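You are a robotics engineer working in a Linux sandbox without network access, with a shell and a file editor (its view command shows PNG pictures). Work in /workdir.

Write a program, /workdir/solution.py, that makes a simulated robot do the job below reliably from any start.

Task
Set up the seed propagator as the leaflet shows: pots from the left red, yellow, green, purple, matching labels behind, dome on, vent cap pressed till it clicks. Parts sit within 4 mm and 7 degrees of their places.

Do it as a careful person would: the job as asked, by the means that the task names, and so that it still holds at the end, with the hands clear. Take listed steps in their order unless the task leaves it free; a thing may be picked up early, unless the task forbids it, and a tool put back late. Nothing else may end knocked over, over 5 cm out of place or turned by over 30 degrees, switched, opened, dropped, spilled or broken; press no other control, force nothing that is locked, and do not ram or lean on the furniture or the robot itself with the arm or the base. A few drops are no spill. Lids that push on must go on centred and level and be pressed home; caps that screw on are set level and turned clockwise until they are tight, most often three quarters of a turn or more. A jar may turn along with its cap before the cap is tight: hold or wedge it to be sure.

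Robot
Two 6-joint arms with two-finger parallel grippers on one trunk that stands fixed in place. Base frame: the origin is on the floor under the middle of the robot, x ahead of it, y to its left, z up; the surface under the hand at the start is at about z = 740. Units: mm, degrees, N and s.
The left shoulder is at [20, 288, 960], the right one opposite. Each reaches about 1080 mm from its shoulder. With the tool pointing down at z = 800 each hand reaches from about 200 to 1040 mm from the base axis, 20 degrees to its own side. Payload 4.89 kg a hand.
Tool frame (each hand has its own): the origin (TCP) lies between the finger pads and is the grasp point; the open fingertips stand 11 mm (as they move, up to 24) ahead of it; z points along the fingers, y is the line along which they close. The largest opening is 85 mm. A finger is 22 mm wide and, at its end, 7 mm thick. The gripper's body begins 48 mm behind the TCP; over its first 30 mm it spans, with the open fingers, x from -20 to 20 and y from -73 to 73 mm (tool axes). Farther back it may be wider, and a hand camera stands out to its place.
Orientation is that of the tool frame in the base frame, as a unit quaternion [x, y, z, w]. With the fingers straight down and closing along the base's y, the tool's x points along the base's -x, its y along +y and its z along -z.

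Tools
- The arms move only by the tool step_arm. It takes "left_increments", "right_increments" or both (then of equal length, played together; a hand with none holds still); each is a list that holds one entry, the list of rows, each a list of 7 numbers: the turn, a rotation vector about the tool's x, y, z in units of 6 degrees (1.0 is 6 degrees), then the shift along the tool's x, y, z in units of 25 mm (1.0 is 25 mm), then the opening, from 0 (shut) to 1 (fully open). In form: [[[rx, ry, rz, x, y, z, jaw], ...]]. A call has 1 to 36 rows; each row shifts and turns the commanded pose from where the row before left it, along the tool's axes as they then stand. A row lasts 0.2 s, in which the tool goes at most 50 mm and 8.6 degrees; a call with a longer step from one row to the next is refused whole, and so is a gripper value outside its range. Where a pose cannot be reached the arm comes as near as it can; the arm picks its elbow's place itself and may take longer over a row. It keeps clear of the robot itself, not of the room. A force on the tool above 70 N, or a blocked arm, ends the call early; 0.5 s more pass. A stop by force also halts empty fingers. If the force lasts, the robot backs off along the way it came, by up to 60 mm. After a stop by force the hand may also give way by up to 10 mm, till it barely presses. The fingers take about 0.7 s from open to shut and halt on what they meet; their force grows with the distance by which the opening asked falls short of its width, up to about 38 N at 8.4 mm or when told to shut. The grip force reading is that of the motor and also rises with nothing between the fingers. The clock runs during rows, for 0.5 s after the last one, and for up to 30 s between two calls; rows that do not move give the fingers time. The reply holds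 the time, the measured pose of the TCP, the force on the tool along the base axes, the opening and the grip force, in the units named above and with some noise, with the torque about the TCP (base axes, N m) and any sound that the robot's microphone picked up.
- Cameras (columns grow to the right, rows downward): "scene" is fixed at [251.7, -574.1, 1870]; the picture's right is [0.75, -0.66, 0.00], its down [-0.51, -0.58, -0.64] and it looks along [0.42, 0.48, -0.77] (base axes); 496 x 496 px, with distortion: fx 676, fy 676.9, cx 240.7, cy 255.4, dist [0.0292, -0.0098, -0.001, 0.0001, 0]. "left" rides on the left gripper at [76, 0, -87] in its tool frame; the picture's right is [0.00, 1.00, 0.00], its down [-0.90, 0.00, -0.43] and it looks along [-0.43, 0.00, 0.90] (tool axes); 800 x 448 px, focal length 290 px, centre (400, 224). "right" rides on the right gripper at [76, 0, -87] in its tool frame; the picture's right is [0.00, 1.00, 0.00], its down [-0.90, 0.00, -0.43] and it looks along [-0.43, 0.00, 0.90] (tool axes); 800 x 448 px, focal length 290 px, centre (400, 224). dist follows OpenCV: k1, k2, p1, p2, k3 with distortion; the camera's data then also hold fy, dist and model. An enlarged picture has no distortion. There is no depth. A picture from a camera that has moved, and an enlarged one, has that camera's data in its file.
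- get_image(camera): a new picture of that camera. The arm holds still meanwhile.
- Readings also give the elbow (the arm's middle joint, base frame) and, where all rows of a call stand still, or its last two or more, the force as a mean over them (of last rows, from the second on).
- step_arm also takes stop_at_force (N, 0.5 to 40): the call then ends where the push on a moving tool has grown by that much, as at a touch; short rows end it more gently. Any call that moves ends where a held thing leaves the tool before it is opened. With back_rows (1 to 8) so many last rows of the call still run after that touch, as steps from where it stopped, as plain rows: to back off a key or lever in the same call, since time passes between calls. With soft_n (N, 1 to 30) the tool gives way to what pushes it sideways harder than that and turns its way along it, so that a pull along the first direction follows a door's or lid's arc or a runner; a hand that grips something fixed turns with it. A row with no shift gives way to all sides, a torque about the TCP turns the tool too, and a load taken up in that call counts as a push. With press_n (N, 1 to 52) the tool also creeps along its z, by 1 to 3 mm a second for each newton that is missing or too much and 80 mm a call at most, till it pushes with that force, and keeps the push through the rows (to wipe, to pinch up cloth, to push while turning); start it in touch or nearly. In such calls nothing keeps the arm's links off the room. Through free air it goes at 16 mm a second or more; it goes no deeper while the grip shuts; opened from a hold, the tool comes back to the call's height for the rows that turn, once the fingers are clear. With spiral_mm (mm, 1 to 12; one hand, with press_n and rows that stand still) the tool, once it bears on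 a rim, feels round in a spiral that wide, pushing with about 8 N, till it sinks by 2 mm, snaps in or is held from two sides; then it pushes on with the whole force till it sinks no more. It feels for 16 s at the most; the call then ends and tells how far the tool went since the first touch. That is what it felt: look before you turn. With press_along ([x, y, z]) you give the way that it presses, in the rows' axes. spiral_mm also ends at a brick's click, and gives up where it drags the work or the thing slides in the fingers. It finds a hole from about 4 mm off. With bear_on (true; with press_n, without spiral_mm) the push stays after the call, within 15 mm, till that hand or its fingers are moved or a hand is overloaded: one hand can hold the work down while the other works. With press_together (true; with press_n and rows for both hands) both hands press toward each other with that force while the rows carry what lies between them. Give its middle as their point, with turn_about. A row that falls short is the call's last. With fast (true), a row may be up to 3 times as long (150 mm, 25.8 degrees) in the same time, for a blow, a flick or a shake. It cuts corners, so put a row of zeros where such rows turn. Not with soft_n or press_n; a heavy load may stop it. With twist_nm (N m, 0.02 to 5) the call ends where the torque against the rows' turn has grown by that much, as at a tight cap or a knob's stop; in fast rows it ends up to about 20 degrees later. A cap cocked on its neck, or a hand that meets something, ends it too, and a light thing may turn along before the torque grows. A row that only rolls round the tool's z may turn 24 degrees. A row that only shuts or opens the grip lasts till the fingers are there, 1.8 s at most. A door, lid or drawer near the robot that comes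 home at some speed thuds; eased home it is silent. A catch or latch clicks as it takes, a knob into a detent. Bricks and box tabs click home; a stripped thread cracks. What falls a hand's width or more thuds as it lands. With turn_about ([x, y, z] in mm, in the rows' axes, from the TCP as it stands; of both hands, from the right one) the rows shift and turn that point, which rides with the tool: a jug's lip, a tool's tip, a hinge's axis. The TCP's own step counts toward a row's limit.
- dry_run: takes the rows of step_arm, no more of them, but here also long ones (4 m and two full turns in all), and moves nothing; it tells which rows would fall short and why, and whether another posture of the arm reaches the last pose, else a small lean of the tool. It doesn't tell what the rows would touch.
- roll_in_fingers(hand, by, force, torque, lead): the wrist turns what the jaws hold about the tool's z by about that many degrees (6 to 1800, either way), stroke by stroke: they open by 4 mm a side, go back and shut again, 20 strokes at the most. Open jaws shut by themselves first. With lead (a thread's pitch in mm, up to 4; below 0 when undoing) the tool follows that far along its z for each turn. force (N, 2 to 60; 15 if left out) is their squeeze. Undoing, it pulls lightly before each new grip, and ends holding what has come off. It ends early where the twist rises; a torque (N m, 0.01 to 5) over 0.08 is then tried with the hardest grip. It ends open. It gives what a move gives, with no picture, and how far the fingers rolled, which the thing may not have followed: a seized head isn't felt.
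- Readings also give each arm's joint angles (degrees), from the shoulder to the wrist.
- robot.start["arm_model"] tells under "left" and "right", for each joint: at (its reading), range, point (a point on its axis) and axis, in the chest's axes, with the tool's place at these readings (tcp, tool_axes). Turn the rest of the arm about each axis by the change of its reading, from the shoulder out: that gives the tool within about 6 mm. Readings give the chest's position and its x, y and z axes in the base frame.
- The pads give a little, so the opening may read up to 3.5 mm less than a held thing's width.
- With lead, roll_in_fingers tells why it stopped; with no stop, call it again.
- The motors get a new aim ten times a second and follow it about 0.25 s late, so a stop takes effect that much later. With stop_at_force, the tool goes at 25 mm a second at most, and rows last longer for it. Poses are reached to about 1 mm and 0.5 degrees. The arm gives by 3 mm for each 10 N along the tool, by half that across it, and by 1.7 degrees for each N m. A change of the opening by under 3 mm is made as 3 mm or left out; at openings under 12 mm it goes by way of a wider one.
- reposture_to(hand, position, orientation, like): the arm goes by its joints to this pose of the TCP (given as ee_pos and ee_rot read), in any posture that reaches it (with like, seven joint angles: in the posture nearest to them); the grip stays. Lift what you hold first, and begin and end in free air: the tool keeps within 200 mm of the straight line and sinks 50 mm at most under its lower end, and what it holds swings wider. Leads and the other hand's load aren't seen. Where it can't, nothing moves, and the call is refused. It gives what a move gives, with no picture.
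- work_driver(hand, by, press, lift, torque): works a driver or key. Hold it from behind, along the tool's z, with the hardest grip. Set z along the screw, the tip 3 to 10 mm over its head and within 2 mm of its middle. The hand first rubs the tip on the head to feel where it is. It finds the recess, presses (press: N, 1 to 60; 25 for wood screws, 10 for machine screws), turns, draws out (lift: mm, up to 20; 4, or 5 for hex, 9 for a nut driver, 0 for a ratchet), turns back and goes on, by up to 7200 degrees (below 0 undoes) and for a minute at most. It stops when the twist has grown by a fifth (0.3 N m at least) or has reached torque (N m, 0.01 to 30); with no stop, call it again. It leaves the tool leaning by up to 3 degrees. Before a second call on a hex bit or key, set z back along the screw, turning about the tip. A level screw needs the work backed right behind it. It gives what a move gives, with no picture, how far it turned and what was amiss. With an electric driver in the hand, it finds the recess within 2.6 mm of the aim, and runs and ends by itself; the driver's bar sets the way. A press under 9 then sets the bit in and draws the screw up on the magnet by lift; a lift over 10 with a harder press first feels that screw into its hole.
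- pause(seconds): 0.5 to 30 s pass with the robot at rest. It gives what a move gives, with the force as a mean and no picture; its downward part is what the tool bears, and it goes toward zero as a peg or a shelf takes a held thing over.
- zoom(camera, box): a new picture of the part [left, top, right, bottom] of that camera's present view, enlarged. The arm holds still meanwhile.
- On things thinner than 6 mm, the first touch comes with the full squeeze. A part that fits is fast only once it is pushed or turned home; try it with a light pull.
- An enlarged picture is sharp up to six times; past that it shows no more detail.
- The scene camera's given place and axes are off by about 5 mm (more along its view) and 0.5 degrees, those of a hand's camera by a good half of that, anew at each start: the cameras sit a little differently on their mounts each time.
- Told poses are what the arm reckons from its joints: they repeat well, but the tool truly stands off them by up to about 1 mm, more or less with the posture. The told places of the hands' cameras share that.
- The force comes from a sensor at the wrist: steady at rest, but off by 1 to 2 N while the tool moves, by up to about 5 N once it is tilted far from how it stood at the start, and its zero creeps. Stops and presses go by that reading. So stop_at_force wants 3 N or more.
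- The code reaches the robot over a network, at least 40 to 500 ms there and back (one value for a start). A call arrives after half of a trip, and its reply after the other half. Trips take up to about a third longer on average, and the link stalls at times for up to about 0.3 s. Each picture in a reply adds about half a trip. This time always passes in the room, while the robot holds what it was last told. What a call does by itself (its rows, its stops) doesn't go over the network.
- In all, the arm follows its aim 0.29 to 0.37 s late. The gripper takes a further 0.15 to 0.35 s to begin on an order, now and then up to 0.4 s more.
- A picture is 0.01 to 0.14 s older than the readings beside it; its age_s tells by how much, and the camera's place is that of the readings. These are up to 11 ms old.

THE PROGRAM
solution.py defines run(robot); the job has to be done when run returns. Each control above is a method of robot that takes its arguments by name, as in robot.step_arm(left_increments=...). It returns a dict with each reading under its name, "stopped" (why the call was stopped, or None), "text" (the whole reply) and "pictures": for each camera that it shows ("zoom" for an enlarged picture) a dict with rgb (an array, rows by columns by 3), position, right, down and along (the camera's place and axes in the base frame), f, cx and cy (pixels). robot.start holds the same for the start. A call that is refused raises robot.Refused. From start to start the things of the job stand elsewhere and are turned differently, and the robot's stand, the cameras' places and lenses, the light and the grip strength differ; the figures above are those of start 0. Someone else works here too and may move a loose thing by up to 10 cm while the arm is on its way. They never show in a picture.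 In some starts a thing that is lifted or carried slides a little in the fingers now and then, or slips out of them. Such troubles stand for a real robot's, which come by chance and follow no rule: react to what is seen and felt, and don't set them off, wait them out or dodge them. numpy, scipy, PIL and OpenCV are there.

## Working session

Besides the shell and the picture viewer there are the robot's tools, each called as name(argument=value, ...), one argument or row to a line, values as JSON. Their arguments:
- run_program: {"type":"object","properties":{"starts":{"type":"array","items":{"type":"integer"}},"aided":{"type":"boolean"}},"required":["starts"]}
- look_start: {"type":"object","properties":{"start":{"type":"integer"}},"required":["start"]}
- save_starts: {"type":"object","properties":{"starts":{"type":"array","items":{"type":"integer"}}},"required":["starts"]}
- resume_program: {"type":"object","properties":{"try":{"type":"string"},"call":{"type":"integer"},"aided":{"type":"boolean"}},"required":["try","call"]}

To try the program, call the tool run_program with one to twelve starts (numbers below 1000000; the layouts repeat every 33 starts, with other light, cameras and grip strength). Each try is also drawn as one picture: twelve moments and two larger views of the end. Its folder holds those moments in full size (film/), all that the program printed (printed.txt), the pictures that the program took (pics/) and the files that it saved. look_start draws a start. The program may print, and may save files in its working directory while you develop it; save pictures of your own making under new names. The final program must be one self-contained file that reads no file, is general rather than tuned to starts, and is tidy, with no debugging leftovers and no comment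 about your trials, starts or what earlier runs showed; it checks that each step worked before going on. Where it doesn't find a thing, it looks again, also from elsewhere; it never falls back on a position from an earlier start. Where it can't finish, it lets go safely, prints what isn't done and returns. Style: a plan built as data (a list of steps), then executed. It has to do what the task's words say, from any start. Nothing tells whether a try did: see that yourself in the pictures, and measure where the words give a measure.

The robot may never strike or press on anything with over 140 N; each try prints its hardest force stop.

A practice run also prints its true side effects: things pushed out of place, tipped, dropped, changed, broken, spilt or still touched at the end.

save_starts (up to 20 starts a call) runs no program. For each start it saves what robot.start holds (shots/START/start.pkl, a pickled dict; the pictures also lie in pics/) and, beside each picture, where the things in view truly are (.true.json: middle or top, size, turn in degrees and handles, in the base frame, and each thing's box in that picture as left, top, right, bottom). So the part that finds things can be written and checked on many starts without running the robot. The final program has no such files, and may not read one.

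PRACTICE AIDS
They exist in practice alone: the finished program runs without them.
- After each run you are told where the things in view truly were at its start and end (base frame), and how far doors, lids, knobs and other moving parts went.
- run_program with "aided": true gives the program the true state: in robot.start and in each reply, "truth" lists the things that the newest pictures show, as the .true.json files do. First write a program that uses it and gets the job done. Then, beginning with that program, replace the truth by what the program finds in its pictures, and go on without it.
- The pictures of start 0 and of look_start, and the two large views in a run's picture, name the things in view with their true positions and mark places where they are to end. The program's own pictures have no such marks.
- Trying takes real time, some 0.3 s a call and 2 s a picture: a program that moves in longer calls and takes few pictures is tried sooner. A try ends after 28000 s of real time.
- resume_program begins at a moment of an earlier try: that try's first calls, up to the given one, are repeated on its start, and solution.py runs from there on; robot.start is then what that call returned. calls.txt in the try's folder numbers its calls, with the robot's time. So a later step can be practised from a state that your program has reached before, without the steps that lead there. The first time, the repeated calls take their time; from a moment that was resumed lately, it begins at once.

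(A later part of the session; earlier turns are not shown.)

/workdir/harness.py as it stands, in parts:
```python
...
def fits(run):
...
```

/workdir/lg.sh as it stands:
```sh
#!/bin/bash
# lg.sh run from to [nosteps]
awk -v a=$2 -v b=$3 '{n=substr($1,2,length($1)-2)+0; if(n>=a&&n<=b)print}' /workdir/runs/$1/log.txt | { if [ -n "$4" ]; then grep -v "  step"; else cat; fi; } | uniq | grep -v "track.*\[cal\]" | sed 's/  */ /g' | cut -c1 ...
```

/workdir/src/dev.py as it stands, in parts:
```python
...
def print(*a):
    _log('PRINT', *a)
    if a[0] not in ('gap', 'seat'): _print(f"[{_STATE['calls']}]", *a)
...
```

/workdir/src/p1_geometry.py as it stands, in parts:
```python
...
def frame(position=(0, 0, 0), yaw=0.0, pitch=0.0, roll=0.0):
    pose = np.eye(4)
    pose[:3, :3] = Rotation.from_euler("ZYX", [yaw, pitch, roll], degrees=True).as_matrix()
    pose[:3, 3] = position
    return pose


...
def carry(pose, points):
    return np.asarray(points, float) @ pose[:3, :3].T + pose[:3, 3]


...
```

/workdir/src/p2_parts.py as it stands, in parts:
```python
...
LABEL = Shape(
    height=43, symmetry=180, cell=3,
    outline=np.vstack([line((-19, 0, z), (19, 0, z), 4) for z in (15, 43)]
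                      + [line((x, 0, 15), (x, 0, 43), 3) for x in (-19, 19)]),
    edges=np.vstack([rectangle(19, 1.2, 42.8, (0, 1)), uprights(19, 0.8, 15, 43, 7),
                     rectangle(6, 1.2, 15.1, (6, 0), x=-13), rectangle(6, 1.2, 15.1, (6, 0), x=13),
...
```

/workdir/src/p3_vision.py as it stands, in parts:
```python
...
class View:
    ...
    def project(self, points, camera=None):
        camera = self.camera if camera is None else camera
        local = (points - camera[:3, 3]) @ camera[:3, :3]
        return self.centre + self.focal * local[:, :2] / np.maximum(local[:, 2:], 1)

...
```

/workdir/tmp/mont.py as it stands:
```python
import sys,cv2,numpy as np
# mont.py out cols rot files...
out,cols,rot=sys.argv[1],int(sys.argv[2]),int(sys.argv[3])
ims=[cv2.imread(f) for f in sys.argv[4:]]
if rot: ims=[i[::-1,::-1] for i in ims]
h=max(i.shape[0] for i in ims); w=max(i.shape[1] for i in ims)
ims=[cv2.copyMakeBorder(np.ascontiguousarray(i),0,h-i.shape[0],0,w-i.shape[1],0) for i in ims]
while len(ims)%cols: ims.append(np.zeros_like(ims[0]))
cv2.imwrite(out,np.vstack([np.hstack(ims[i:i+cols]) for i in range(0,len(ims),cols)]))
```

View /workdir/tmp/a.png

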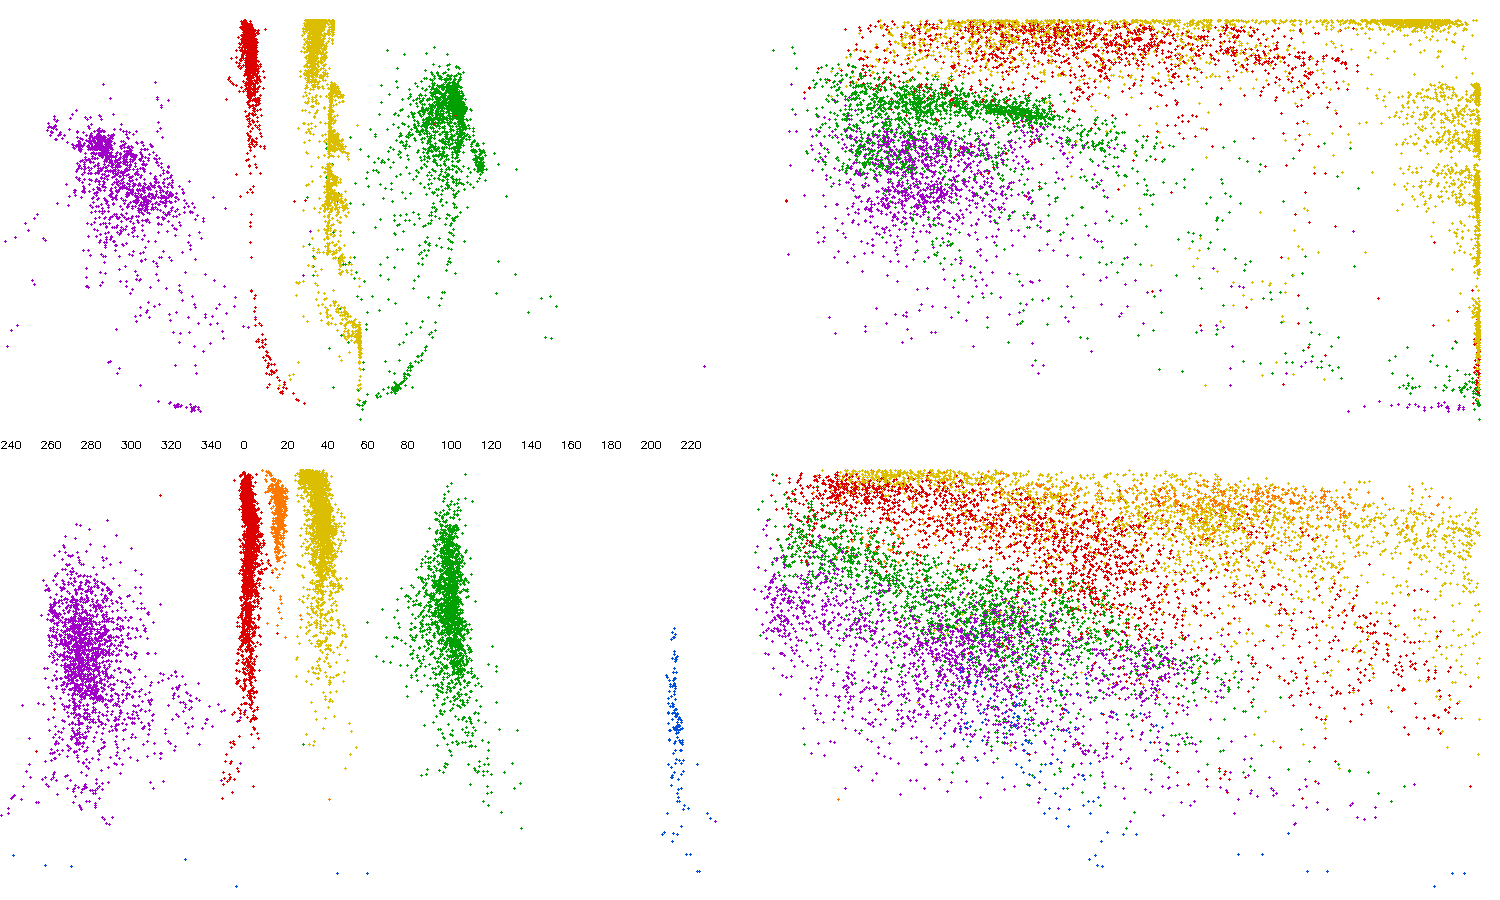

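```bash
cd /workdir && cat runs/021_start36/printed.txt | cut -c1-140 | head -30; grep "red label" runs/021_start36/log.txt | grep -v step | grep "fallen\|c1.00\|c0.9" | sed 's/  */ /g' | cut -c1-150 | sed -n 1,40p
```

```text
victims {'cap', 'red label', 'green label', 'green pot', 'dome'}
[115] Trying to set the green pot in: EXP dropped the green pot.
[173] Trying to stick the red label in: EXP dropped the red label.
[224] Trying to stick the red label in: the jaws shut to 32 mm on the red label.
[225] Trying to stick the red label in: the right arm was stopped: stopped in row 4 (right hand): the held thing left the tool; the commande
[256] Trying to stick the green label in: EXP dropped the green label.
[290] Trying to stick the green label in: the fingers met something on their way to the green label.
[298] Trying to stick the green label in: the fingers met something on their way to the green label.
[355] Trying to stick the green label in: the fingers met something on their way to the green label.
[360] Trying to stick the green label in: the fingers met something on their way to the green label.
[365] Trying to stick the green label in: the fingers met something on their way to the green label.
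[371] Trying to stick the green label in: the fingers met something on their way to the green label.
[376] Trying to stick the green label in: the fingers met something on their way to the green label.
[378] Not done: stick the green label in; look the pots and labels over; put the dome on; set the vent cap on; press the vent cap home; take
calls 378 cpu 205
[160] track red label OK h1.00 s0.70 c0.91 m0.68 [853. -78.2 757.5] -89.8 t0.9 ERR [-6.7 -1.3 6. ] 0.2 tilt 0.9/11
[163] track red label OK h1.00 s0.70 c0.91 m0.67 [851.4 -78.8 759.1] -89.2 t1.1 ERR [-8.2 -1.9 7.6] 0.8 tilt 1.1/11
[166] track red label OK h1.00 s0.72 c0.97 m0.64 [849.2 -76.2 758.8] -90.1 t1.6 ERR [-10.2 0.7 7.3] -0.1 tilt 1.6/11
[180] search red label OK h1.00 s0.95 c1.00 m0.71 [899. -77.6 752.5] 89.7 t0.0 ERR [59. 33.5 21. ] 70.7 tilt 0.0/90
[180] search red label OK h1.00 s0.97 c1.00 m0.76 [899. -77.5 752.5] 90.2 t0.0 ERR [59. 33.5 21. ] 71.2 tilt 0.0/90
[180] track red label OK h1.00 s0.91 c1.00 m0.72 [899. -77.5 752.6] 90.2 t0.1 ERR [58.9 33.5 21.1] 71.2 tilt 0.1/90
[180] track red label OK h0.96 s0.92 c1.00 m0.72 [899. -77.5 752.6] 90.0 t0.0 ERR [59. 33.5 21.1] 71.0 tilt 0.0/90
[180] search_fallen red label OK h1.00 s0.89 c0.41 m0.37 [833.2 -91.7 754.9] 19.3 t93.0 ERR [ 0.3 -1. 0.8] 0.3 tilt 93.0/90
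[186] search_fallen red label OK h1.00 s0.85 c0.45 m0.43 [833.3 -91.6 753.9] -160.7 t92.4 ERR [ 0.4 -0.9 0. ] 0.3 tilt 92.4/90
[192] track red label OK h1.00 s0.90 c1.00 m0.69 [898.7 -77.6 752.5] 90.0 t0.3 ERR [58.7 33.4 21. ] 71.0 tilt 0.3/90
[192] search_fallen red label OK h1.00 s0.89 c0.67 m0.56 [833.2 -91.5 753.6] -161.1 t91.3 ERR [ 0.2 -0.8 0.2] -0.1 tilt 91.3/90
[198] search red label OK h1.00 s0.98 c1.00 m0.76 [898.4 -77.7 752.5] 90.1 t0.1 ERR [58.4 33.3 21. ] 71.1 tilt 0.1/90
[198] track red label OK h1.00 s0.81 c1.00 m0.69 [898.8 -77.1 752. ] 90.4 t0.5 ERR [58.8 33.7 20.5] 71.4 tilt 0.5/90
[198] track red label OK h1.00 s0.82 c1.00 m0.70 [898.9 -77.4 751.9] 90.2 t0.0 ERR [58.9 33.6 20.4] 71.2 tilt 0.0/90
[198] search_fallen red label OK h1.00 s0.86 c0.67 m0.57 [833.1 -91.3 753.7] 19.1 t91.0 ERR [ 0.2 -0.6 0.3] 0.1 tilt 91.0/90
[205] search red label OK h0.40 s0.91 c1.00 m0.49 [901.5 -81.9 740.5] 98.6 t0.1 ERR [61.5 29.1 9. ] 79.6 tilt 0.1/90
[205] track red label OK h0.24 s0.71 c1.00 m0.38 [902.1 -82.4 740.6] 99.5 t0.5 ERR [62.1 28.4 9.1] 80.5 tilt 0.5/90
[205] search_fallen red label OK h1.00 s0.59 c0.44 m0.25 [821.5 -88.1 778.8] -153.3 t139.9 ERR [-9.6 12.3 9.4] 7.7 tilt 139.9/90
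[211] search red label OK h0.38 s0.89 c1.00 m0.71 [806. 288.6 752.4] -0.1 t0.1 ERR [-33.9 399.6 20.9] -19.1 tilt 0.1/90
[211] track red label OK h0.34 s0.98 c1.00 m0.86 [806.4 287.4 748.7] 0.1 t4.0 ERR [-33.3 399.9 17.1] -18.9 tilt 4.0/90
[211] search_fallen red label no h0.61 s0.48 c0.64 m0.44 [803.1 278.9 783.5] 157.7 t61.2 ERR [-29.7 372.5 40.8] -41.3 tilt 61.2/90
[218] search red label OK h1.00 s0.93 c1.00 m0.62 [898.7 -78.5 752.5] 90.4 t0.1 ERR [58.7 32.5 21. ] 71.4 tilt 0.1/90
[218] search red label OK h0.82 s0.83 c1.00 m0.62 [898.6 -77.8 752.7] 89.8 t0.1 ERR [58.6 33.1 21.2] 70.8 tilt 0.1/90
[218] track red label OK h0.61 s0.91 c1.00 m0.63 [898.6 -77.4 752.9] 90.7 t1.9 ERR [58.6 32.9 21.4] 71.7 tilt 1.9/90
[218] track red label OK h0.61 s0.92 c1.00 m0.63 [898.6 -77.3 752.9] 90.8 t2.1 ERR [58.6 33. 21.4] 71.8 tilt 2.1/90
[218] search_fallen red label OK h0.79 s0.98 c1.00 m0.80 [832.6 -92. 755. ] -161.1 t90.5 ERR [-0.4 -1.4 1.8] -0.1 tilt 90.5/90
[220] track red label OK h1.00 s0.94 c0.92 m0.78 [833.2 -92. 754.3] -161.4 t91.2 ERR [ 0.1 -1.3 0.8] -0.4 tilt 91.2/90
[223] track red label OK h1.00 s0.86 c0.92 m0.66 [833.2 -92.2 753.8] -161.0 t90.8 ERR [ 0.2 -0.6 0.5] 0.0 tilt 90.8/90
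[319] track red label OK h1.00 s0.83 c1.00 m0.78 [831.9 -87.2 754.2] -161.7 t90.5 ERR [-0.3 -0.6 1.1] 0.3 tilt 90.5/90
[322] track red label OK h1.00 s0.88 c0.95 m0.78 [832.1 -87. 753.9] -161.8 t90.0 ERR [-0.2 -0.5 0.9] 0.2 tilt 90.0/90
[325] track red label OK h1.00 s0.92 c0.94 m0.72 [832.3 -87. 753.6] -162.0 t89.8 ERR [-0.1 -0.5 0.7] 0.0 tilt 89.8/90
[328] track red label OK h0.74 s0.92 c0.99 m0.76 [831.6 -87.1 768.1] -161.7 t90.0 ERR [ 0.4 -0.5 1.1] 0.3 tilt 90.0/90
[328] track red label OK h0.74 s0.93 c0.99 m0.76 [831.5 -87.1 768.3] -161.8 t90.0 ERR [ 0.2 -0.5 1.3] 0.2 tilt 90.0/90
[331] track red label OK h0.75 s0.99 c0.99 m0.76 [619.6 -1.7 999.5] 50.3 t44.6 ERR [ 1. -1. 0.9] 0.3 tilt 44.6/44
[331] track red label OK h0.75 s1.00 c0.99 m0.77 [ 620.2 -1.6 1000. ] 50.0 t44.6 ERR [ 1.6 -1. 1.3] 0.0 tilt 44.6/44
[336] track red label OK h1.00 s0.70 c0.96 m0.64 [617.9 -2. 998.4] 49.9 t44.2 ERR [-0.6 -1.4 -0.2] -0.1 tilt 44.2/44
[342] track red label OK h0.78 s0.91 c1.00 m0.73 [831.2 249.7 818.3] 90.2 t0.2 ERR [-1.8 -0.3 -0.2] 0.2 tilt 0.2/0
[342] track red label OK h0.78 s0.91 c1.00 m0.74 [831.3 249.7 818. ] 90.2 t0.2 ERR [-1.7 -0.3 -0.5] 0.2 tilt 0.2/0
[345] track red label OK h0.78 s0.96 c0.97 m0.81 [830.8 250. 799.7] 89.7 t0.6 ERR [-2. -0.1 -0.8] -0.3 tilt 0.6/0
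[345] track red label OK h0.78 s0.96 c0.97 m0.81 [831.1 250. 799.2] 89.8 t0.9 ERR [-1.7 -0.2 -1.3] -0.2 tilt 0.9/0
```

```bash
cd /workdir && python3 - <<'EOF'
from harness import *
for f,views,part,others in fits('021_start36'):
    if f['call']==180 and f['kind']=='search_fallen':
        vs=views()
        cv2.imwrite('tmp/a.jpg',np.vstack([v.rgb[:,:,::-1] for v in vs]))
        for v in vs:
            px=v.project(carry(frame((899,-77.5,752),90),LABEL.skin)).round().astype(int)
            print(v.hsv[px[:,1],px[:,0]].T)
EOF
grep -n "label" runs/021_start36/log.txt | grep -i "MOVED\|search.*OK" | head -14 | cut -c1-170
```

```text
[[343.37 331.62 331.49 331.82 330.03 332.19 330.58 323.39]
 [  0.47   0.5    0.51   0.47   0.53   0.49   0.5    0.51]
 [ 59.76  65.35  49.3   65.44  51.02  65.62  56.69  61.88]]
[[337.99 333.06 332.24 320.28 333.55 315.73 328.78 320.77]
 [  0.5    0.51   0.51   0.59   0.5    0.56   0.53   0.56]
 [ 57.8   66.31  50.94  51.97  54.51  53.52  54.6   58.74]]
[[344.33 312.02 340.08 310.57 334.06 312.27 344.65 296.77]
 [  0.48   0.51   0.53   0.5    0.56   0.52   0.47   0.54]
 [ 59.67  82.29  53.82  79.38  54.08  78.61  68.86  73.25]]
111:[33] search red label OK h1.00 s0.75 c0.69 m0.56 [852.3 -73.7 751.8] 88.5 t0.0 ERR [-4.7  3.3  0.3] -1.5 tilt 0.0/0
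112:[33] search red label OK h1.00 s0.72 c0.68 m0.55 [856.5 -79.2 740.3] 87.6 t0.1 ERR [ -0.4  -2.2 -11.2] -2.4 tilt 0.1/0
113:[33] search yellow label OK h1.00 s0.82 c0.92 m0.60 [ 896.5 -163.2  752. ] 89.8 t0.0 ERR [-2.5 -0.2  0.5] -0.2 tilt 0.0/0
114:[33] search yellow label OK h1.00 s0.80 c0.92 m0.59 [ 902.3 -172.2  740. ] 89.6 t0.2 ERR [  3.4  -9.2 -11.5] -0.4 tilt 0.2/0
115:[33] search green label OK h0.58 s0.76 c0.46 m0.40 [ 782.  -106.9  751.9] 130.7 t0.0 ERR [-75.   56.1   0.4] 40.7 tilt 0.0/0
116:[33] search green label OK h1.00 s0.66 c0.60 m0.42 [ 857.2 -170.   739.6] 87.2 t0.1 ERR [  0.2  -7.  -11.9] -2.8 tilt 0.1/0
117:[33] search purple label OK h1.00 s0.61 c0.59 m0.56 [896.2 -77.3 752.1] 90.3 t0.1 ERR [-2.8 -0.3  0.6] 0.3 tilt 0.1/0
118:[33] search purple label OK h1.00 s0.67 c0.47 m0.35 [900.3 -81.7 739.8] 88.7 t0.0 ERR [  1.3  -4.7 -11.7] -1.3 tilt 0.0/0
123:[36] search green label OK h1.00 s0.86 c0.63 m0.51 [ 855.7 -163.2  751.7] 84.3 t0.0 ERR [-1.3 -0.2  0.2] -5.7 tilt 0.0/0
124:[36] search green label OK h1.00 s0.79 c0.60 m0.49 [ 860.8 -163.8  740. ] 88.8 t0.1 ERR [  3.7  -0.8 -11.5] -1.2 tilt 0.1/0
125:[36] search purple label OK h1.00 s0.95 c0.81 m0.74 [899.1 -77.5 751.9] 90.3 t0.0 ERR [ 0.1 -0.5  0.4] 0.3 tilt 0.0/0
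126:[36] search purple label OK h1.00 s0.93 c0.81 m0.72 [906.  -75.9 740.1] 90.8 t0.1 ERR [  7.1   1.1 -11.4] 0.8 tilt 0.1/0
130:[38] search green label OK h1.00 s0.98 c0.51 m0.58 [ 856.6 -163.4  752.2] 89.8 t0.5 ERR [-0.2 -0.4  0.7] -0.2 tilt 0.5/0
131:[38] search green label OK h1.00 s0.67 c0.50 m0.44 [ 859.7 -163.6  740. ] 89.8 t0.2 ERR [  2.8  -0.6 -11.5] -0.2 tilt 0.2/0
```

View /workdir/tmp/a.jpg

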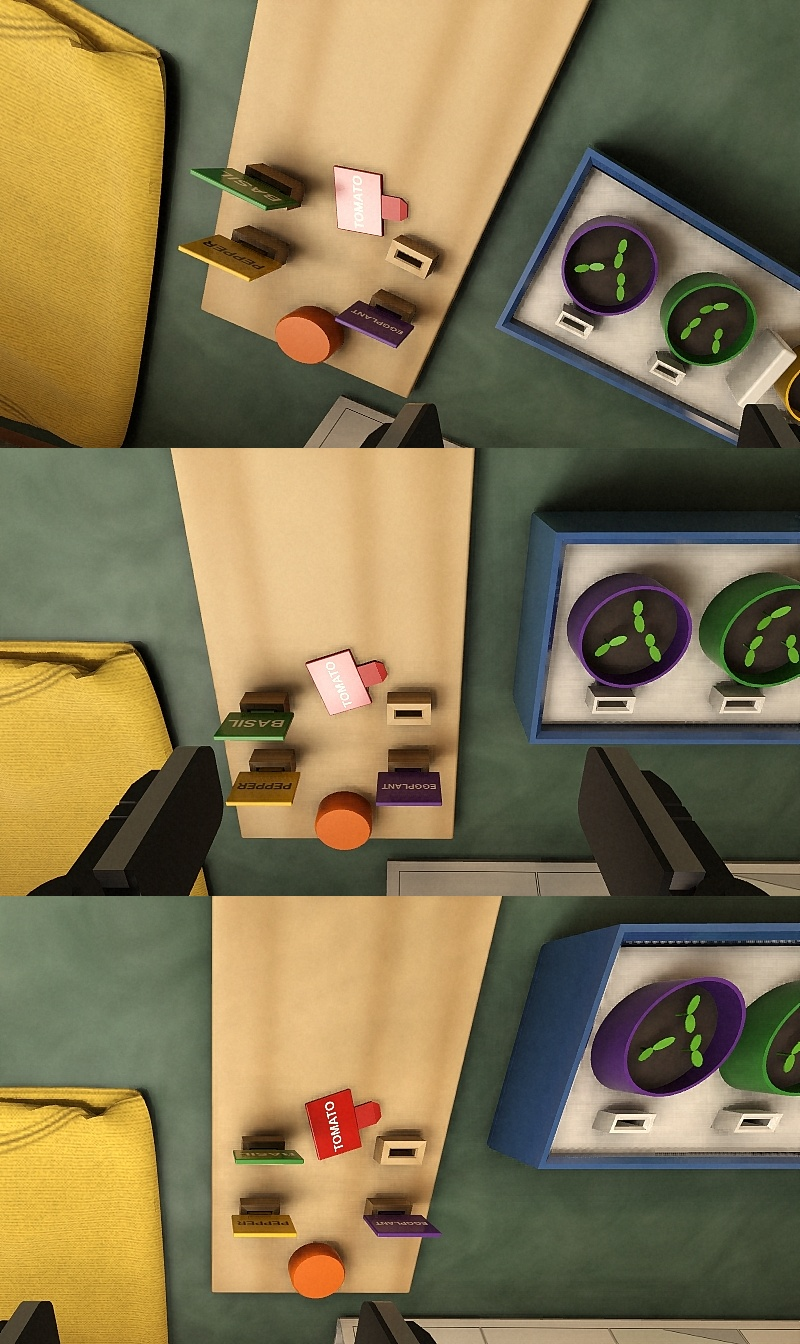

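```bash
cd /workdir && for r in 021_start36 021_start40 021_start41 021_start34 018_start40 018_start41; do echo == $r; grep -A9 "route.*label.*turn None" runs/$r/log.txt | grep -A3 "stop_at_force.*TOUCH" | grep "step\|MOVED" | sed 's/  */ /g; s/stopped in row//; s/{.stop_at_force.: 6.0}/feel/' | cut -c1-130 | head -9; done
```

```text
== 021_start36
[222] step right 11 feel [830.0, -115.8, 774.0] F [0.0, 1.4, 2.3] w 52.5 t 576.8  11 (right hand): TOUCH 
[224] MOVED tomato label [840.0, -112.0, 753.0] [839.0, -108.0, 756.0] yaw 19.0 19.0 tilt 84
[224] MOVED basil label [856.0, -163.0, 773.0] [855.0, -159.0, 773.0] yaw -90.0 -90.0 tilt 5
[290] step right 11 feel [845.8, -213.8, 775.0] F [-0.8, -0.1, 2.0] w 52.5 t 744.4  5 (right hand): TOUCH 
[291] step right 9 [848.8, -211.8, 819.0] F [0.0, 0.4, 0.0] w 52.5 t 747.2 
[298] step right 10 feel [840.6, -213.2, 771.7] F [-0.2, 0.8, 3.6] w 52.5 t 765.4  5 (right hand): TOUCH 
[299] step right 9 [840.3, -213.7, 816.0] F [-0.3, 0.4, -0.1] w 52.5 t 768.2 
[355] step right 11 feel [840.8, -216.7, 770.2] F [1.0, 0.1, 2.6] w 52.5 t 890.8  8 (right hand): TOUCH 
[356] step right 9 [836.3, -217.6, 814.1] F [0.4, 0.4, -0.1] w 52.5 t 893.6 
== 021_start40
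[214] step right 18 feel [603.4, -122.6, 765.0] F [0.0, 0.2, 0.9] w 37.9 t 467.9  18 (right hand): TOUCH 
[215] step right 1 [603.5, -122.6, 765.0] F [-0.1, 0.4, -0.4] w 44.0 t 469.5 
[216] step right 10 [603.1, -123.5, 824.4] F [0.0, 0.6, -0.6] w 44.0 t 472.3 
== 021_start41
[313] step right 18 feel [591.2, -124.8, 763.1] F [0.0, -0.1, 0.9] w 38.4 t 691.1  18 (right hand): TOUCH 
[314] step right 1 [591.2, -124.8, 763.1] F [-0.1, -0.1, -0.2] w 43.5 t 692.7 
[315] step right 10 [590.9, -124.8, 822.4] F [0.3, 0.1, -1.0] w 43.5 t 695.7 
== 021_start34
== 018_start40
== 018_start41
```

```bash
cd /workdir && cat runs/021_start34/printed.txt | cut -c1-140 | head -30; grep "route\|PRINT Try" runs/021_start40/log.txt runs/021_start41/log.txt | grep label | sed 's/  */ /g' | cut -c16-150 | head -40
```

```text
victims {'cap', 'red label', 'plate', 'green pot', 'green label'}
[55] Trying to set the plate into the trough: EXP dropped the plate.
[134] Trying to set the green pot in: EXP dropped the green pot.
[190] Trying to stick the red label in: EXP dropped the red label.
[262] Trying to stick the yellow label in: the yellow label sits 4 mm and 10 degrees off its place.
[354] Trying to stick the yellow label in: the yellow label is nowhere to be seen.
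[446] Trying to stick the yellow label in: the yellow label is nowhere to be seen.
[453] Trying to stick the green label in: the green label isn't between the fingers.
[461] Trying to stick the green label in: the green label isn't between the fingers.
[474] Trying to stick the green label in: EXP dropped the green label.
[586] Trying to stick the yellow label in: the yellow label is nowhere to be seen.
[678] Trying to stick the yellow label in: the yellow label is nowhere to be seen.
[770] Trying to stick the yellow label in: the yellow label is nowhere to be seen.
[862] Trying to stick the yellow label in: the yellow label is nowhere to be seen.
[954] Trying to stick the yellow label in: the yellow label is nowhere to be seen.
[955] Not done: stick the yellow label in; stick the green label in; look the pots and labels over; put the dome on; set the vent cap on; pr
calls 955 cpu 851
0/log.txt:[166] route red label 19 [-0. -7. 45.] right w 38 slant 35 rel 35 yaw 1 turn 0 0s
0/log.txt:[185] route yellow label 11 [-0. -4. 45.] right w 38 slant 20 rel 20 yaw 0 turn 0 0s
0/log.txt:[197] PRINT Trying to stick the yellow label in: EXP dropped the yellow label.
0/log.txt:[203] route yellow label 65 [ -0. -14. 16.] right w 38 slant 1 rel 125 yaw 0 turn None 0s
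0/log.txt:[211] route yellow label 28 [-0. -9. -7.] right w 14 slant 0 rel 124 yaw 0 turn None 2s
0/log.txt:[211] route yellow label 28 [-0. -9. -7.] right w 14 slant 0 rel 124 yaw 45 turn None 2s
0/log.txt:[211] route yellow label 28 [-0. -9. -7.] left w 14 slant 0 rel 124 yaw -45 turn None 2s
0/log.txt:[211] route yellow label 30 [-0. -9. -7.] right w 14 slant 0 rel 124 yaw 90 turn None 2s
0/log.txt:[211] route yellow label 29 [-0. -9. -7.] left w 14 slant 0 rel 124 yaw -90 turn None 2s
0/log.txt:[216] PRINT Trying to stick the yellow label in: the yellow label had to be laid aside for a new grasp.
0/log.txt:[222] route yellow label 30 [ 0. 20. 17.] left w 38 slant 1 rel 90 yaw -46 turn None 1s
0/log.txt:[252] route green label 6 [-0. -2. 45.] right w 38 slant 10 rel 10 yaw 0 turn 0 0s
0/log.txt:[254] route green label 6 [-0. -2. 45.] right w 38 slant 10 rel 10 yaw 0 turn 0 0s
0/log.txt:[281] route purple label 6 [-0. -2. 45.] right w 38 slant 10 rel 10 yaw -1 turn 0 0s
0/log.txt:[294] PRINT Trying to stick the purple label in: EXP dropped the purple label.
0/log.txt:[300] route purple label 36 [ -9. -14. 22.] right w 43 slant 12 rel 90 yaw 90 turn None 0s
1/log.txt:[189] route red label 6 [-0. -2. 45.] left w 38 slant 10 rel 10 yaw 2 turn 0 0s
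1/log.txt:[208] route yellow label 16 [-0. -6. 46.] right w 38 slant 30 rel 30 yaw 3 turn 0 0s
1/log.txt:[211] route yellow label 16 [-0. -6. 46.] right w 38 slant 30 rel 30 yaw 2 turn 0 0s
1/log.txt:[229] route green label 6 [-0. -2. 45.] right w 38 slant 10 rel 10 yaw 2 turn 0 0s
1/log.txt:[231] route green label 6 [-0. -2. 45.] right w 38 slant 10 rel 10 yaw 2 turn 0 0s
1/log.txt:[243] PRINT Trying to stick the green label in: EXP dropped the green label.
1/log.txt:[249] route green label 34 [0. 8. 5.] right w 38 slant 0 rel 117 yaw 3 turn None 1s
1/log.txt:[282] route purple label 4 [-0. -1. 44.] right w 38 slant 5 rel 5 yaw 1 turn 0 0s
1/log.txt:[285] route purple label 4 [-0. -1. 44.] right w 38 slant 5 rel 5 yaw 2 turn 0 0s
1/log.txt:[297] PRINT Trying to stick the purple label in: EXP dropped the purple label.
1/log.txt:[303] route purple label 60 [ 0. 17. 25.] right w 38 slant 2 rel 110 yaw 28 turn None 1s
1/log.txt:[311] route purple label 29 [ 0. 10. -6.] right w 14 slant 6 rel 117 yaw 27 turn None 1s
1/log.txt:[311] route purple label 30 [ 0. 10. -6.] right w 14 slant 6 rel 117 yaw 72 turn None 2s
1/log.txt:[311] route purple label 30 [ 0. 10. -6.] right w 14 slant 6 rel 117 yaw -18 turn None 2s
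1/log.txt:[311] route purple label 30 [ 0. 10. -6.] left w 14 slant 6 rel 117 yaw -63 turn None 2s
1/log.txt:[311] route purple label 31 [ 0. 10. -6.] right w 14 slant 6 rel 117 yaw -63 turn None 2s
1/log.txt:[315] PRINT Trying to stick the purple label in: the purple label had to be laid aside for a new grasp.
1/log.txt:[321] route purple label 31 [ -4. -20. 22.] left w 43 slant 3 rel 90 yaw -66 turn None 2s
```

```bash
cd /workdir && grep -h -A4 "PRINT gap first" runs/01[789]*/log.txt runs/02*/log.txt | grep "PRINT gap" | cut -c1-60 | paste -sd' ' | sed 's/PRINT gap//g' | fold -w 200; grep -h "PRINT gap" runs/01[789]*/log.txt runs/02*/log.txt | grep -v "first\|second" | awk '{k=($5=="label"||$5=="pot")?$5:$4; v=$NF; n[k]++; s[k]+=v; if(v>1.5||v<-2.5) o[k]=o[k]" "v} END{for(k in n) print k,n[k],s[k]/n[k],o[k]}'
```

```text
[50]  first plate 10.1 [51]  plate 9.0 [61]  first plate 10.3 [62]  plate -0.3 [176]  first yellow label 17.7 [177]  yellow label 17.7 [185]  first yellow label 17.5 [186]  yellow label 17.5 [194]  fi
rst yellow label 17.7 [195]  yellow label 17.6 [206]  first yellow label 15.6 [207]  yellow label 2.0 [257]  first yellow label 10.6 [258]  second yellow label 10.4 [259]  yellow label -1.7 [66]  firs
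t plate 5.6 [67]  plate -0.6 [85]  first plate 10.5 [86]  plate 0.5 [371]  first dome 5.6 [372]  dome 0.1
cap 16 0.01875 
plate 24 0.329167  9.0
pot 92 0.0956522 
label 85 0.591765  17.7 17.5 17.6 2.0
dome 17 0.0764706 
```

```bash
cd /workdir && cat runs/019_start7/printed.txt | cut -c1-140; grep "label" runs/019_start7/log.txt | grep -v "search\|step" | sed 's/  */ /g' | cut -c1-130 | sed -n 1,200p | awk '/gap first/{f=1} {a[NR]=$0} END{for(i=1;i<=NR;i++) if(a[i]~/gap first/){for(j=i-10;j<=i+12&&j<=NR;j++) print a[j]; break}}'
```

```text
[177] Trying to stick the yellow label in: the yellow label stuck 18 mm above its seat.
[186] Trying to stick the yellow label in: the yellow label stuck 17 mm above its seat.
[195] Trying to stick the yellow label in: the yellow label stuck 18 mm above its seat.
calls 297 cpu 98
[161] track red label OK h1.00 s0.71 c0.81 m0.66 [882.7 151.5 780.3] -89.9 t0.1 ERR [-0.4 0.4 1.8] 0.1 tilt 0.1/0
[161] track red label OK h1.00 s0.75 c0.85 m0.71 [883.4 151.5 780.1] -89.6 t1.8 ERR [-0.3 0.5 1.6] 0.4 tilt 1.8/0
[161] PRINT seat red label [-110.8 30.5 1.4] 0.2 False
[161] route yellow label right w 38 slant 20 rel 20 yaw -1 turn 0 0s
[163] track yellow label OK h1.00 s1.00 c0.70 m0.72 [ 949.8 -262.7 752.9] -90.3 t0.1 ERR [0.9 0.3 1.4] -0.3 tilt 0.1/0
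[166] track yellow label OK h1.00 s0.98 c0.88 m0.72 [ 949.2 -262.7 752.9] -90.2 t0.3 ERR [0.3 0.3 1.4] -0.2 tilt 0.3/0
[171] track yellow label OK h0.81 s0.71 c0.96 m0.70 [884.2 86.3 818.3] -90.6 t0.1 ERR [0.3 0.3 0.8] -0.6 tilt 0.1/1
[171] track yellow label OK h0.81 s0.83 c0.96 m0.69 [881.1 86.4 821.1] -90.2 t0.4 ERR [-2.8 0.3 3.6] -0.2 tilt 0.4/1
[174] track yellow label OK h0.82 s0.79 c0.94 m0.67 [883. 85.9 801.4] -90.2 t0.8 ERR [-2.7 0.8 3.9] -0.2 tilt 0.8/1
[174] track yellow label OK h0.81 s0.84 c0.94 m0.67 [885.6 85.9 798.9] -90.7 t1.0 ERR [-0.2 0.7 1.4] -0.7 tilt 1.0/1
[176] PRINT gap first yellow label 17.7
[177] PRINT gap yellow label 17.7
[177] PRINT Trying to stick the yellow label in: the yellow label stuck 18 mm above its seat.
[180] track yellow label OK h0.81 s0.84 c0.97 m0.69 [883.3 86.9 820.3] -90.3 t0.6 ERR [-2.9 0.8 3.8] -0.3 tilt 0.6/1
[180] track yellow label OK h0.81 s0.81 c0.97 m0.69 [883. 86.9 820.6] -90.1 t1.0 ERR [-3.4 0.7 4.1] -0.1 tilt 1.0/1
[183] track yellow label OK h0.81 s0.80 c0.94 m0.67 [882.7 85.4 800.9] -89.7 t0.1 ERR [-3.3 0.4 3.4] -0.7 tilt 0.1/1
[183] track yellow label OK h0.81 s0.79 c0.95 m0.70 [883.7 85.6 800.1] -90.5 t2.8 ERR [-3.4 0.4 2.6] -1.5 tilt 2.8/1
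[185] PRINT gap first yellow label 17.5
[186] PRINT gap yellow label 17.5
[186] PRINT Trying to stick the yellow label in: the yellow label stuck 17 mm above its seat.
[189] track yellow label OK h0.81 s0.84 c0.97 m0.70 [883.7 86.3 819.6] -89.8 t0.4 ERR [-3.2 0.3 4.1] -0.8 tilt 0.4/0
[189] track yellow label OK h0.81 s0.81 c0.97 m0.70 [883.4 86.3 819.9] -89.9 t0.1 ERR [-3.5 0.3 4.4] -0.9 tilt 0.1/0
[192] track yellow label OK h0.82 s0.78 c0.94 m0.65 [883.5 85.3 800.7] -89.8 t0.2 ERR [-3.4 0.3 3.2] -0.8 tilt 0.2/1
```

```bash
cd /workdir && ./lg.sh 021_start34 244 276 | grep -v "propagator\|track plate" | cut -c1-150 | head -48
```

```text
[244] track yellow label OK h0.88 s0.81 c0.91 m0.67 [ 901.6 -210.7 748.6] -87.9 t0.2 ERR [ 6.6 0.3 -2.9] 0.1 tilt 0.2/4
[245] step right 1 [896.3, -210.6, 793.2] F [0.5, 0.3, 0.1] w 38.4 t 504.8 
[246] step right 6 [896.3, -210.9, 811.2] F [0.3, 0.7, -0.9] w 38.4 t 506.8 
[247] step right 5 [896.2, -210.6, 843.0] F [0.3, -0.1, -0.8] w 38.4 t 509.0 
[248] step right 15 [828.5, 134.0, 864.5] F [0.6, 0.1, 0.0] w 38.0 t 512.8 
[249] track yellow label OK h0.74 s0.77 c0.98 m0.50 [833.5 134.3 820.3] -89.2 t0.5 ERR [ 5.7 1.3 -3.2] 0.8 tilt 0.5/4
[249] track yellow label OK h0.72 s0.65 c0.98 m0.66 [832.2 134.2 821.5] -89.2 t2.2 ERR [ 5. 1.4 -2.1] 0.8 tilt 2.2/4
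[251] step right 5 [826.2, 137.3, 846.8] F [0.2, 0.5, 0.2] w 38.0 t 515.9 
[252] track yellow label OK h0.74 s0.84 c0.97 m0.70 [829.2 137.3 804.1] -89.2 t3.0 ERR [ 5.3 1.4 -1.5] 0.8 tilt 3.0/4
[252] track yellow label OK h0.72 s0.83 c0.97 m0.70 [829.2 137.2 804. ] -89.6 t3.2 ERR [ 5.4 1.4 -1.5] 0.4 tilt 3.2/4
[254] step right 1 [826.0, 136.0, 845.3] F [0.7, 0.4, 0.1] w 38.0 t 518.1 
[255] track yellow label OK h0.72 s0.60 c0.96 m0.67 [832. 136.3 802.3] -90.0 t0.9 ERR [ 5.6 1.3 -2.2] 1.0 tilt 0.9/7
[255] track yellow label OK h0.72 s0.60 c0.96 m0.67 [831.9 136.3 802.4] -90.3 t0.8 ERR [ 5.6 1.4 -2.1] 0.7 tilt 0.8/7
[257] step right 14 {'stop_at_force': 6.0} [825.3, 136.6, 835.0] F [0.9, 0.2, 1.1] w 38.0 t 521.9 stopped in row 9 (right hand): TOUCH 
[257] PRINT gap first yellow label 10.6
[258] step right 15 {'stop_at_force': 13} [826.1, 137.1, 834.8] F [0.6, 0.4, 1.5] w 38.0 t 524.7 stopped in row 11 (right hand): TOUCH 
[258] PRINT gap second yellow label 10.4
[259] step right 10 {'press_n': 10, 'press_along': [0.3841855102120342, -0.013328950300201132, 0.9231597006081956], 'spiral_mm': 5} [823.4, 133.6, 822
[259] PRINT gap yellow label -1.7
[260] step right 1 [823.4, 133.6, 822.6] F [0.3, 0.4, -0.3] w 44.1 t 532.3 
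[261] step right 8 [823.8, 133.0, 871.7] F [0.5, 0.3, -1.0] w 44.1 t 534.6 
[262] track yellow label no h0.96 s0.60 c0.26 m0.16 [825.9 133.7 779.5] -90.1 t0.1 ERR [ 4.9 0.8 -1. ] 1.9 tilt 0.1/21
[262] track yellow label OK h0.96 s0.77 c0.46 m0.28 [832.9 134.6 780.1] -89.0 t9.8 ERR [ 8.3 1.2 -0.8] 3.0 tilt 9.8/21
[262] PRINT seat yellow label [-44. 31.1 -0.2] 9.8 True
[262] PRINT Trying to stick the yellow label in: the yellow label sits 4 mm and 10 degrees off its place.
[263] step right 17 [449.7, -349.1, 1001.3] F [0.5, 0.4, 0.2] w 85.3 t 540.0 
[264] step left 12 [836.4, 250.3, 937.2] F [-0.6, 0.8, -1.0] w 85.3 t 543.3 
[266] step left 7 [745.4, 133.9, 939.3] F [-0.7, 1.0, -0.5] w 85.3 t 545.7 
[268] step left 7 [836.2, 17.1, 938.8] F [-0.6, 0.6, -0.8] w 85.3 t 548.2 
[269] search yellow label no h0.96 s0.48 c0.39 m0.15 [873.5 -77.1 752.1] 89.4 t0.1 ERR [ 52.4 -210.1 -28.4] 1.4 tilt 0.1/21
[269] search yellow label no h1.00 s0.50 c0.30 m0.15 [894.6 -87.6 741.4] 2.7 t0.1 ERR [ 73.7 -220.6 -39.1] -85.3 tilt 0.1/21
[269] search yellow label OK h0.51 s0.76 c0.32 m0.24 [797.3 247.5 751.1] 179.9 t0.1 ERR [-23.7 114.4 -29.4] -88.1 tilt 0.1/21
[269] search yellow label OK h0.49 s0.79 c0.30 m0.23 [811.5 253.3 739.6] -0.1 t0.0 ERR [ -9.5 120.3 -40.9] -88.1 tilt 0.0/21
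[269] track yellow label no h0.65 s0.21 c0.11 m0.08 [797.5 248.1 751.5] 178.7 t2.5 ERR [-24.4 114.7 -29. ] -89.3 tilt 2.5/21
[269] track yellow label no h0.62 s0.21 c0.28 m0.08 [811. 253.3 740. ] 2.0 t4.4 ERR [ -8.4 120.2 -40.6] -86.0 tilt 4.4/21
[269] search_fallen yellow label OK h1.00 s0.59 c0.47 m0.35 [810.2 133.1 835.5] 87.9 t158.8 ERR [-3.1 -0.5 13.4] -0.1 tilt 158.8/21
[270] step left 11 [799.5, 316.0, 1072.2] F [-0.4, -0.3, -1.7] w 85.3 t 558.2 
[272] step left 9 [659.0, 133.3, 1073.7] F [-0.3, 0.4, -0.7] w 85.3 t 561.1 
[274] step left 8 [712.9, -7.0, 1073.4] F [-0.1, 0.8, -0.6] w 85.3 t 563.8 
[275] search yellow label OK h0.60 s0.60 c0.70 m0.34 [ 919. -248.9 752.6] -177.9 t0.0 ERR [ 98. -381.9 -27.9] -85.9 tilt 0.0/21
[275] search yellow label no h0.56 s0.47 c0.63 m0.29 [ 914.7 -261.1 740.4] 161.6 t0.0 ERR [ 93.7 -394.1 -40.1] 73.6 tilt 0.0/21
[275] search yellow label no h1.00 s0.48 c0.37 m0.19 [798.7 260.7 751.9] -172.5 t0.1 ERR [-22.3 127.7 -28.6] -80.5 tilt 0.1/21
[275] search yellow label no h0.96 s0.75 c0.23 m0.13 [792.5 255.2 739.4] -0.2 t0.1 ERR [-28.5 122.3 -41.1] -88.2 tilt 0.1/21
[275] track yellow label OK h0.20 s0.60 c0.70 m0.34 [ 919.1 -249.1 752.7] -177.4 t0.5 ERR [ 98. -381.9 -27.8] -85.4 tilt 0.5/21
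[275] search_fallen yellow label OK h0.61 s0.61 c0.69 m0.40 [814.5 157.3 782.3] 132.7 t49.9 ERR [-3.7 8.1 -5.9] 44.7 tilt 49.9/21
[276] step left 11 [794.4, 301.3, 1053.9] F [-0.5, 0.2, -1.5] w 85.3 t 574.6 
```

```bash
cd /workdir && python3 tmp/mont.py tmp/a.jpg 2 0 runs/021_start34/ov262.jpg runs/021_start34/ov26[468].jpg 2>&1 | tail -1; ls runs/021_start34/ov2[5-7]*
```

```text
AttributeError: 'NoneType' object has no attribute 'shape'
runs/021_start34/ov250.jpg
runs/021_start34/ov252.jpg
runs/021_start34/ov253.jpg
runs/021_start34/ov255.jpg
runs/021_start34/ov256.jpg
runs/021_start34/ov262.jpg
runs/021_start34/ov265.jpg
runs/021_start34/ov267.jpg
runs/021_start34/ov269.jpg
runs/021_start34/ov271.jpg
runs/021_start34/ov273.jpg
runs/021_start34/ov275.jpg
runs/021_start34/ov277.jpg
runs/021_start34/ov279.jpg
```

```bash
cd /workdir && python3 tmp/mont.py tmp/a.jpg 2 0 runs/021_start34/ov262.jpg runs/021_start34/ov26[579].jpg
```

```text
(no output)
```

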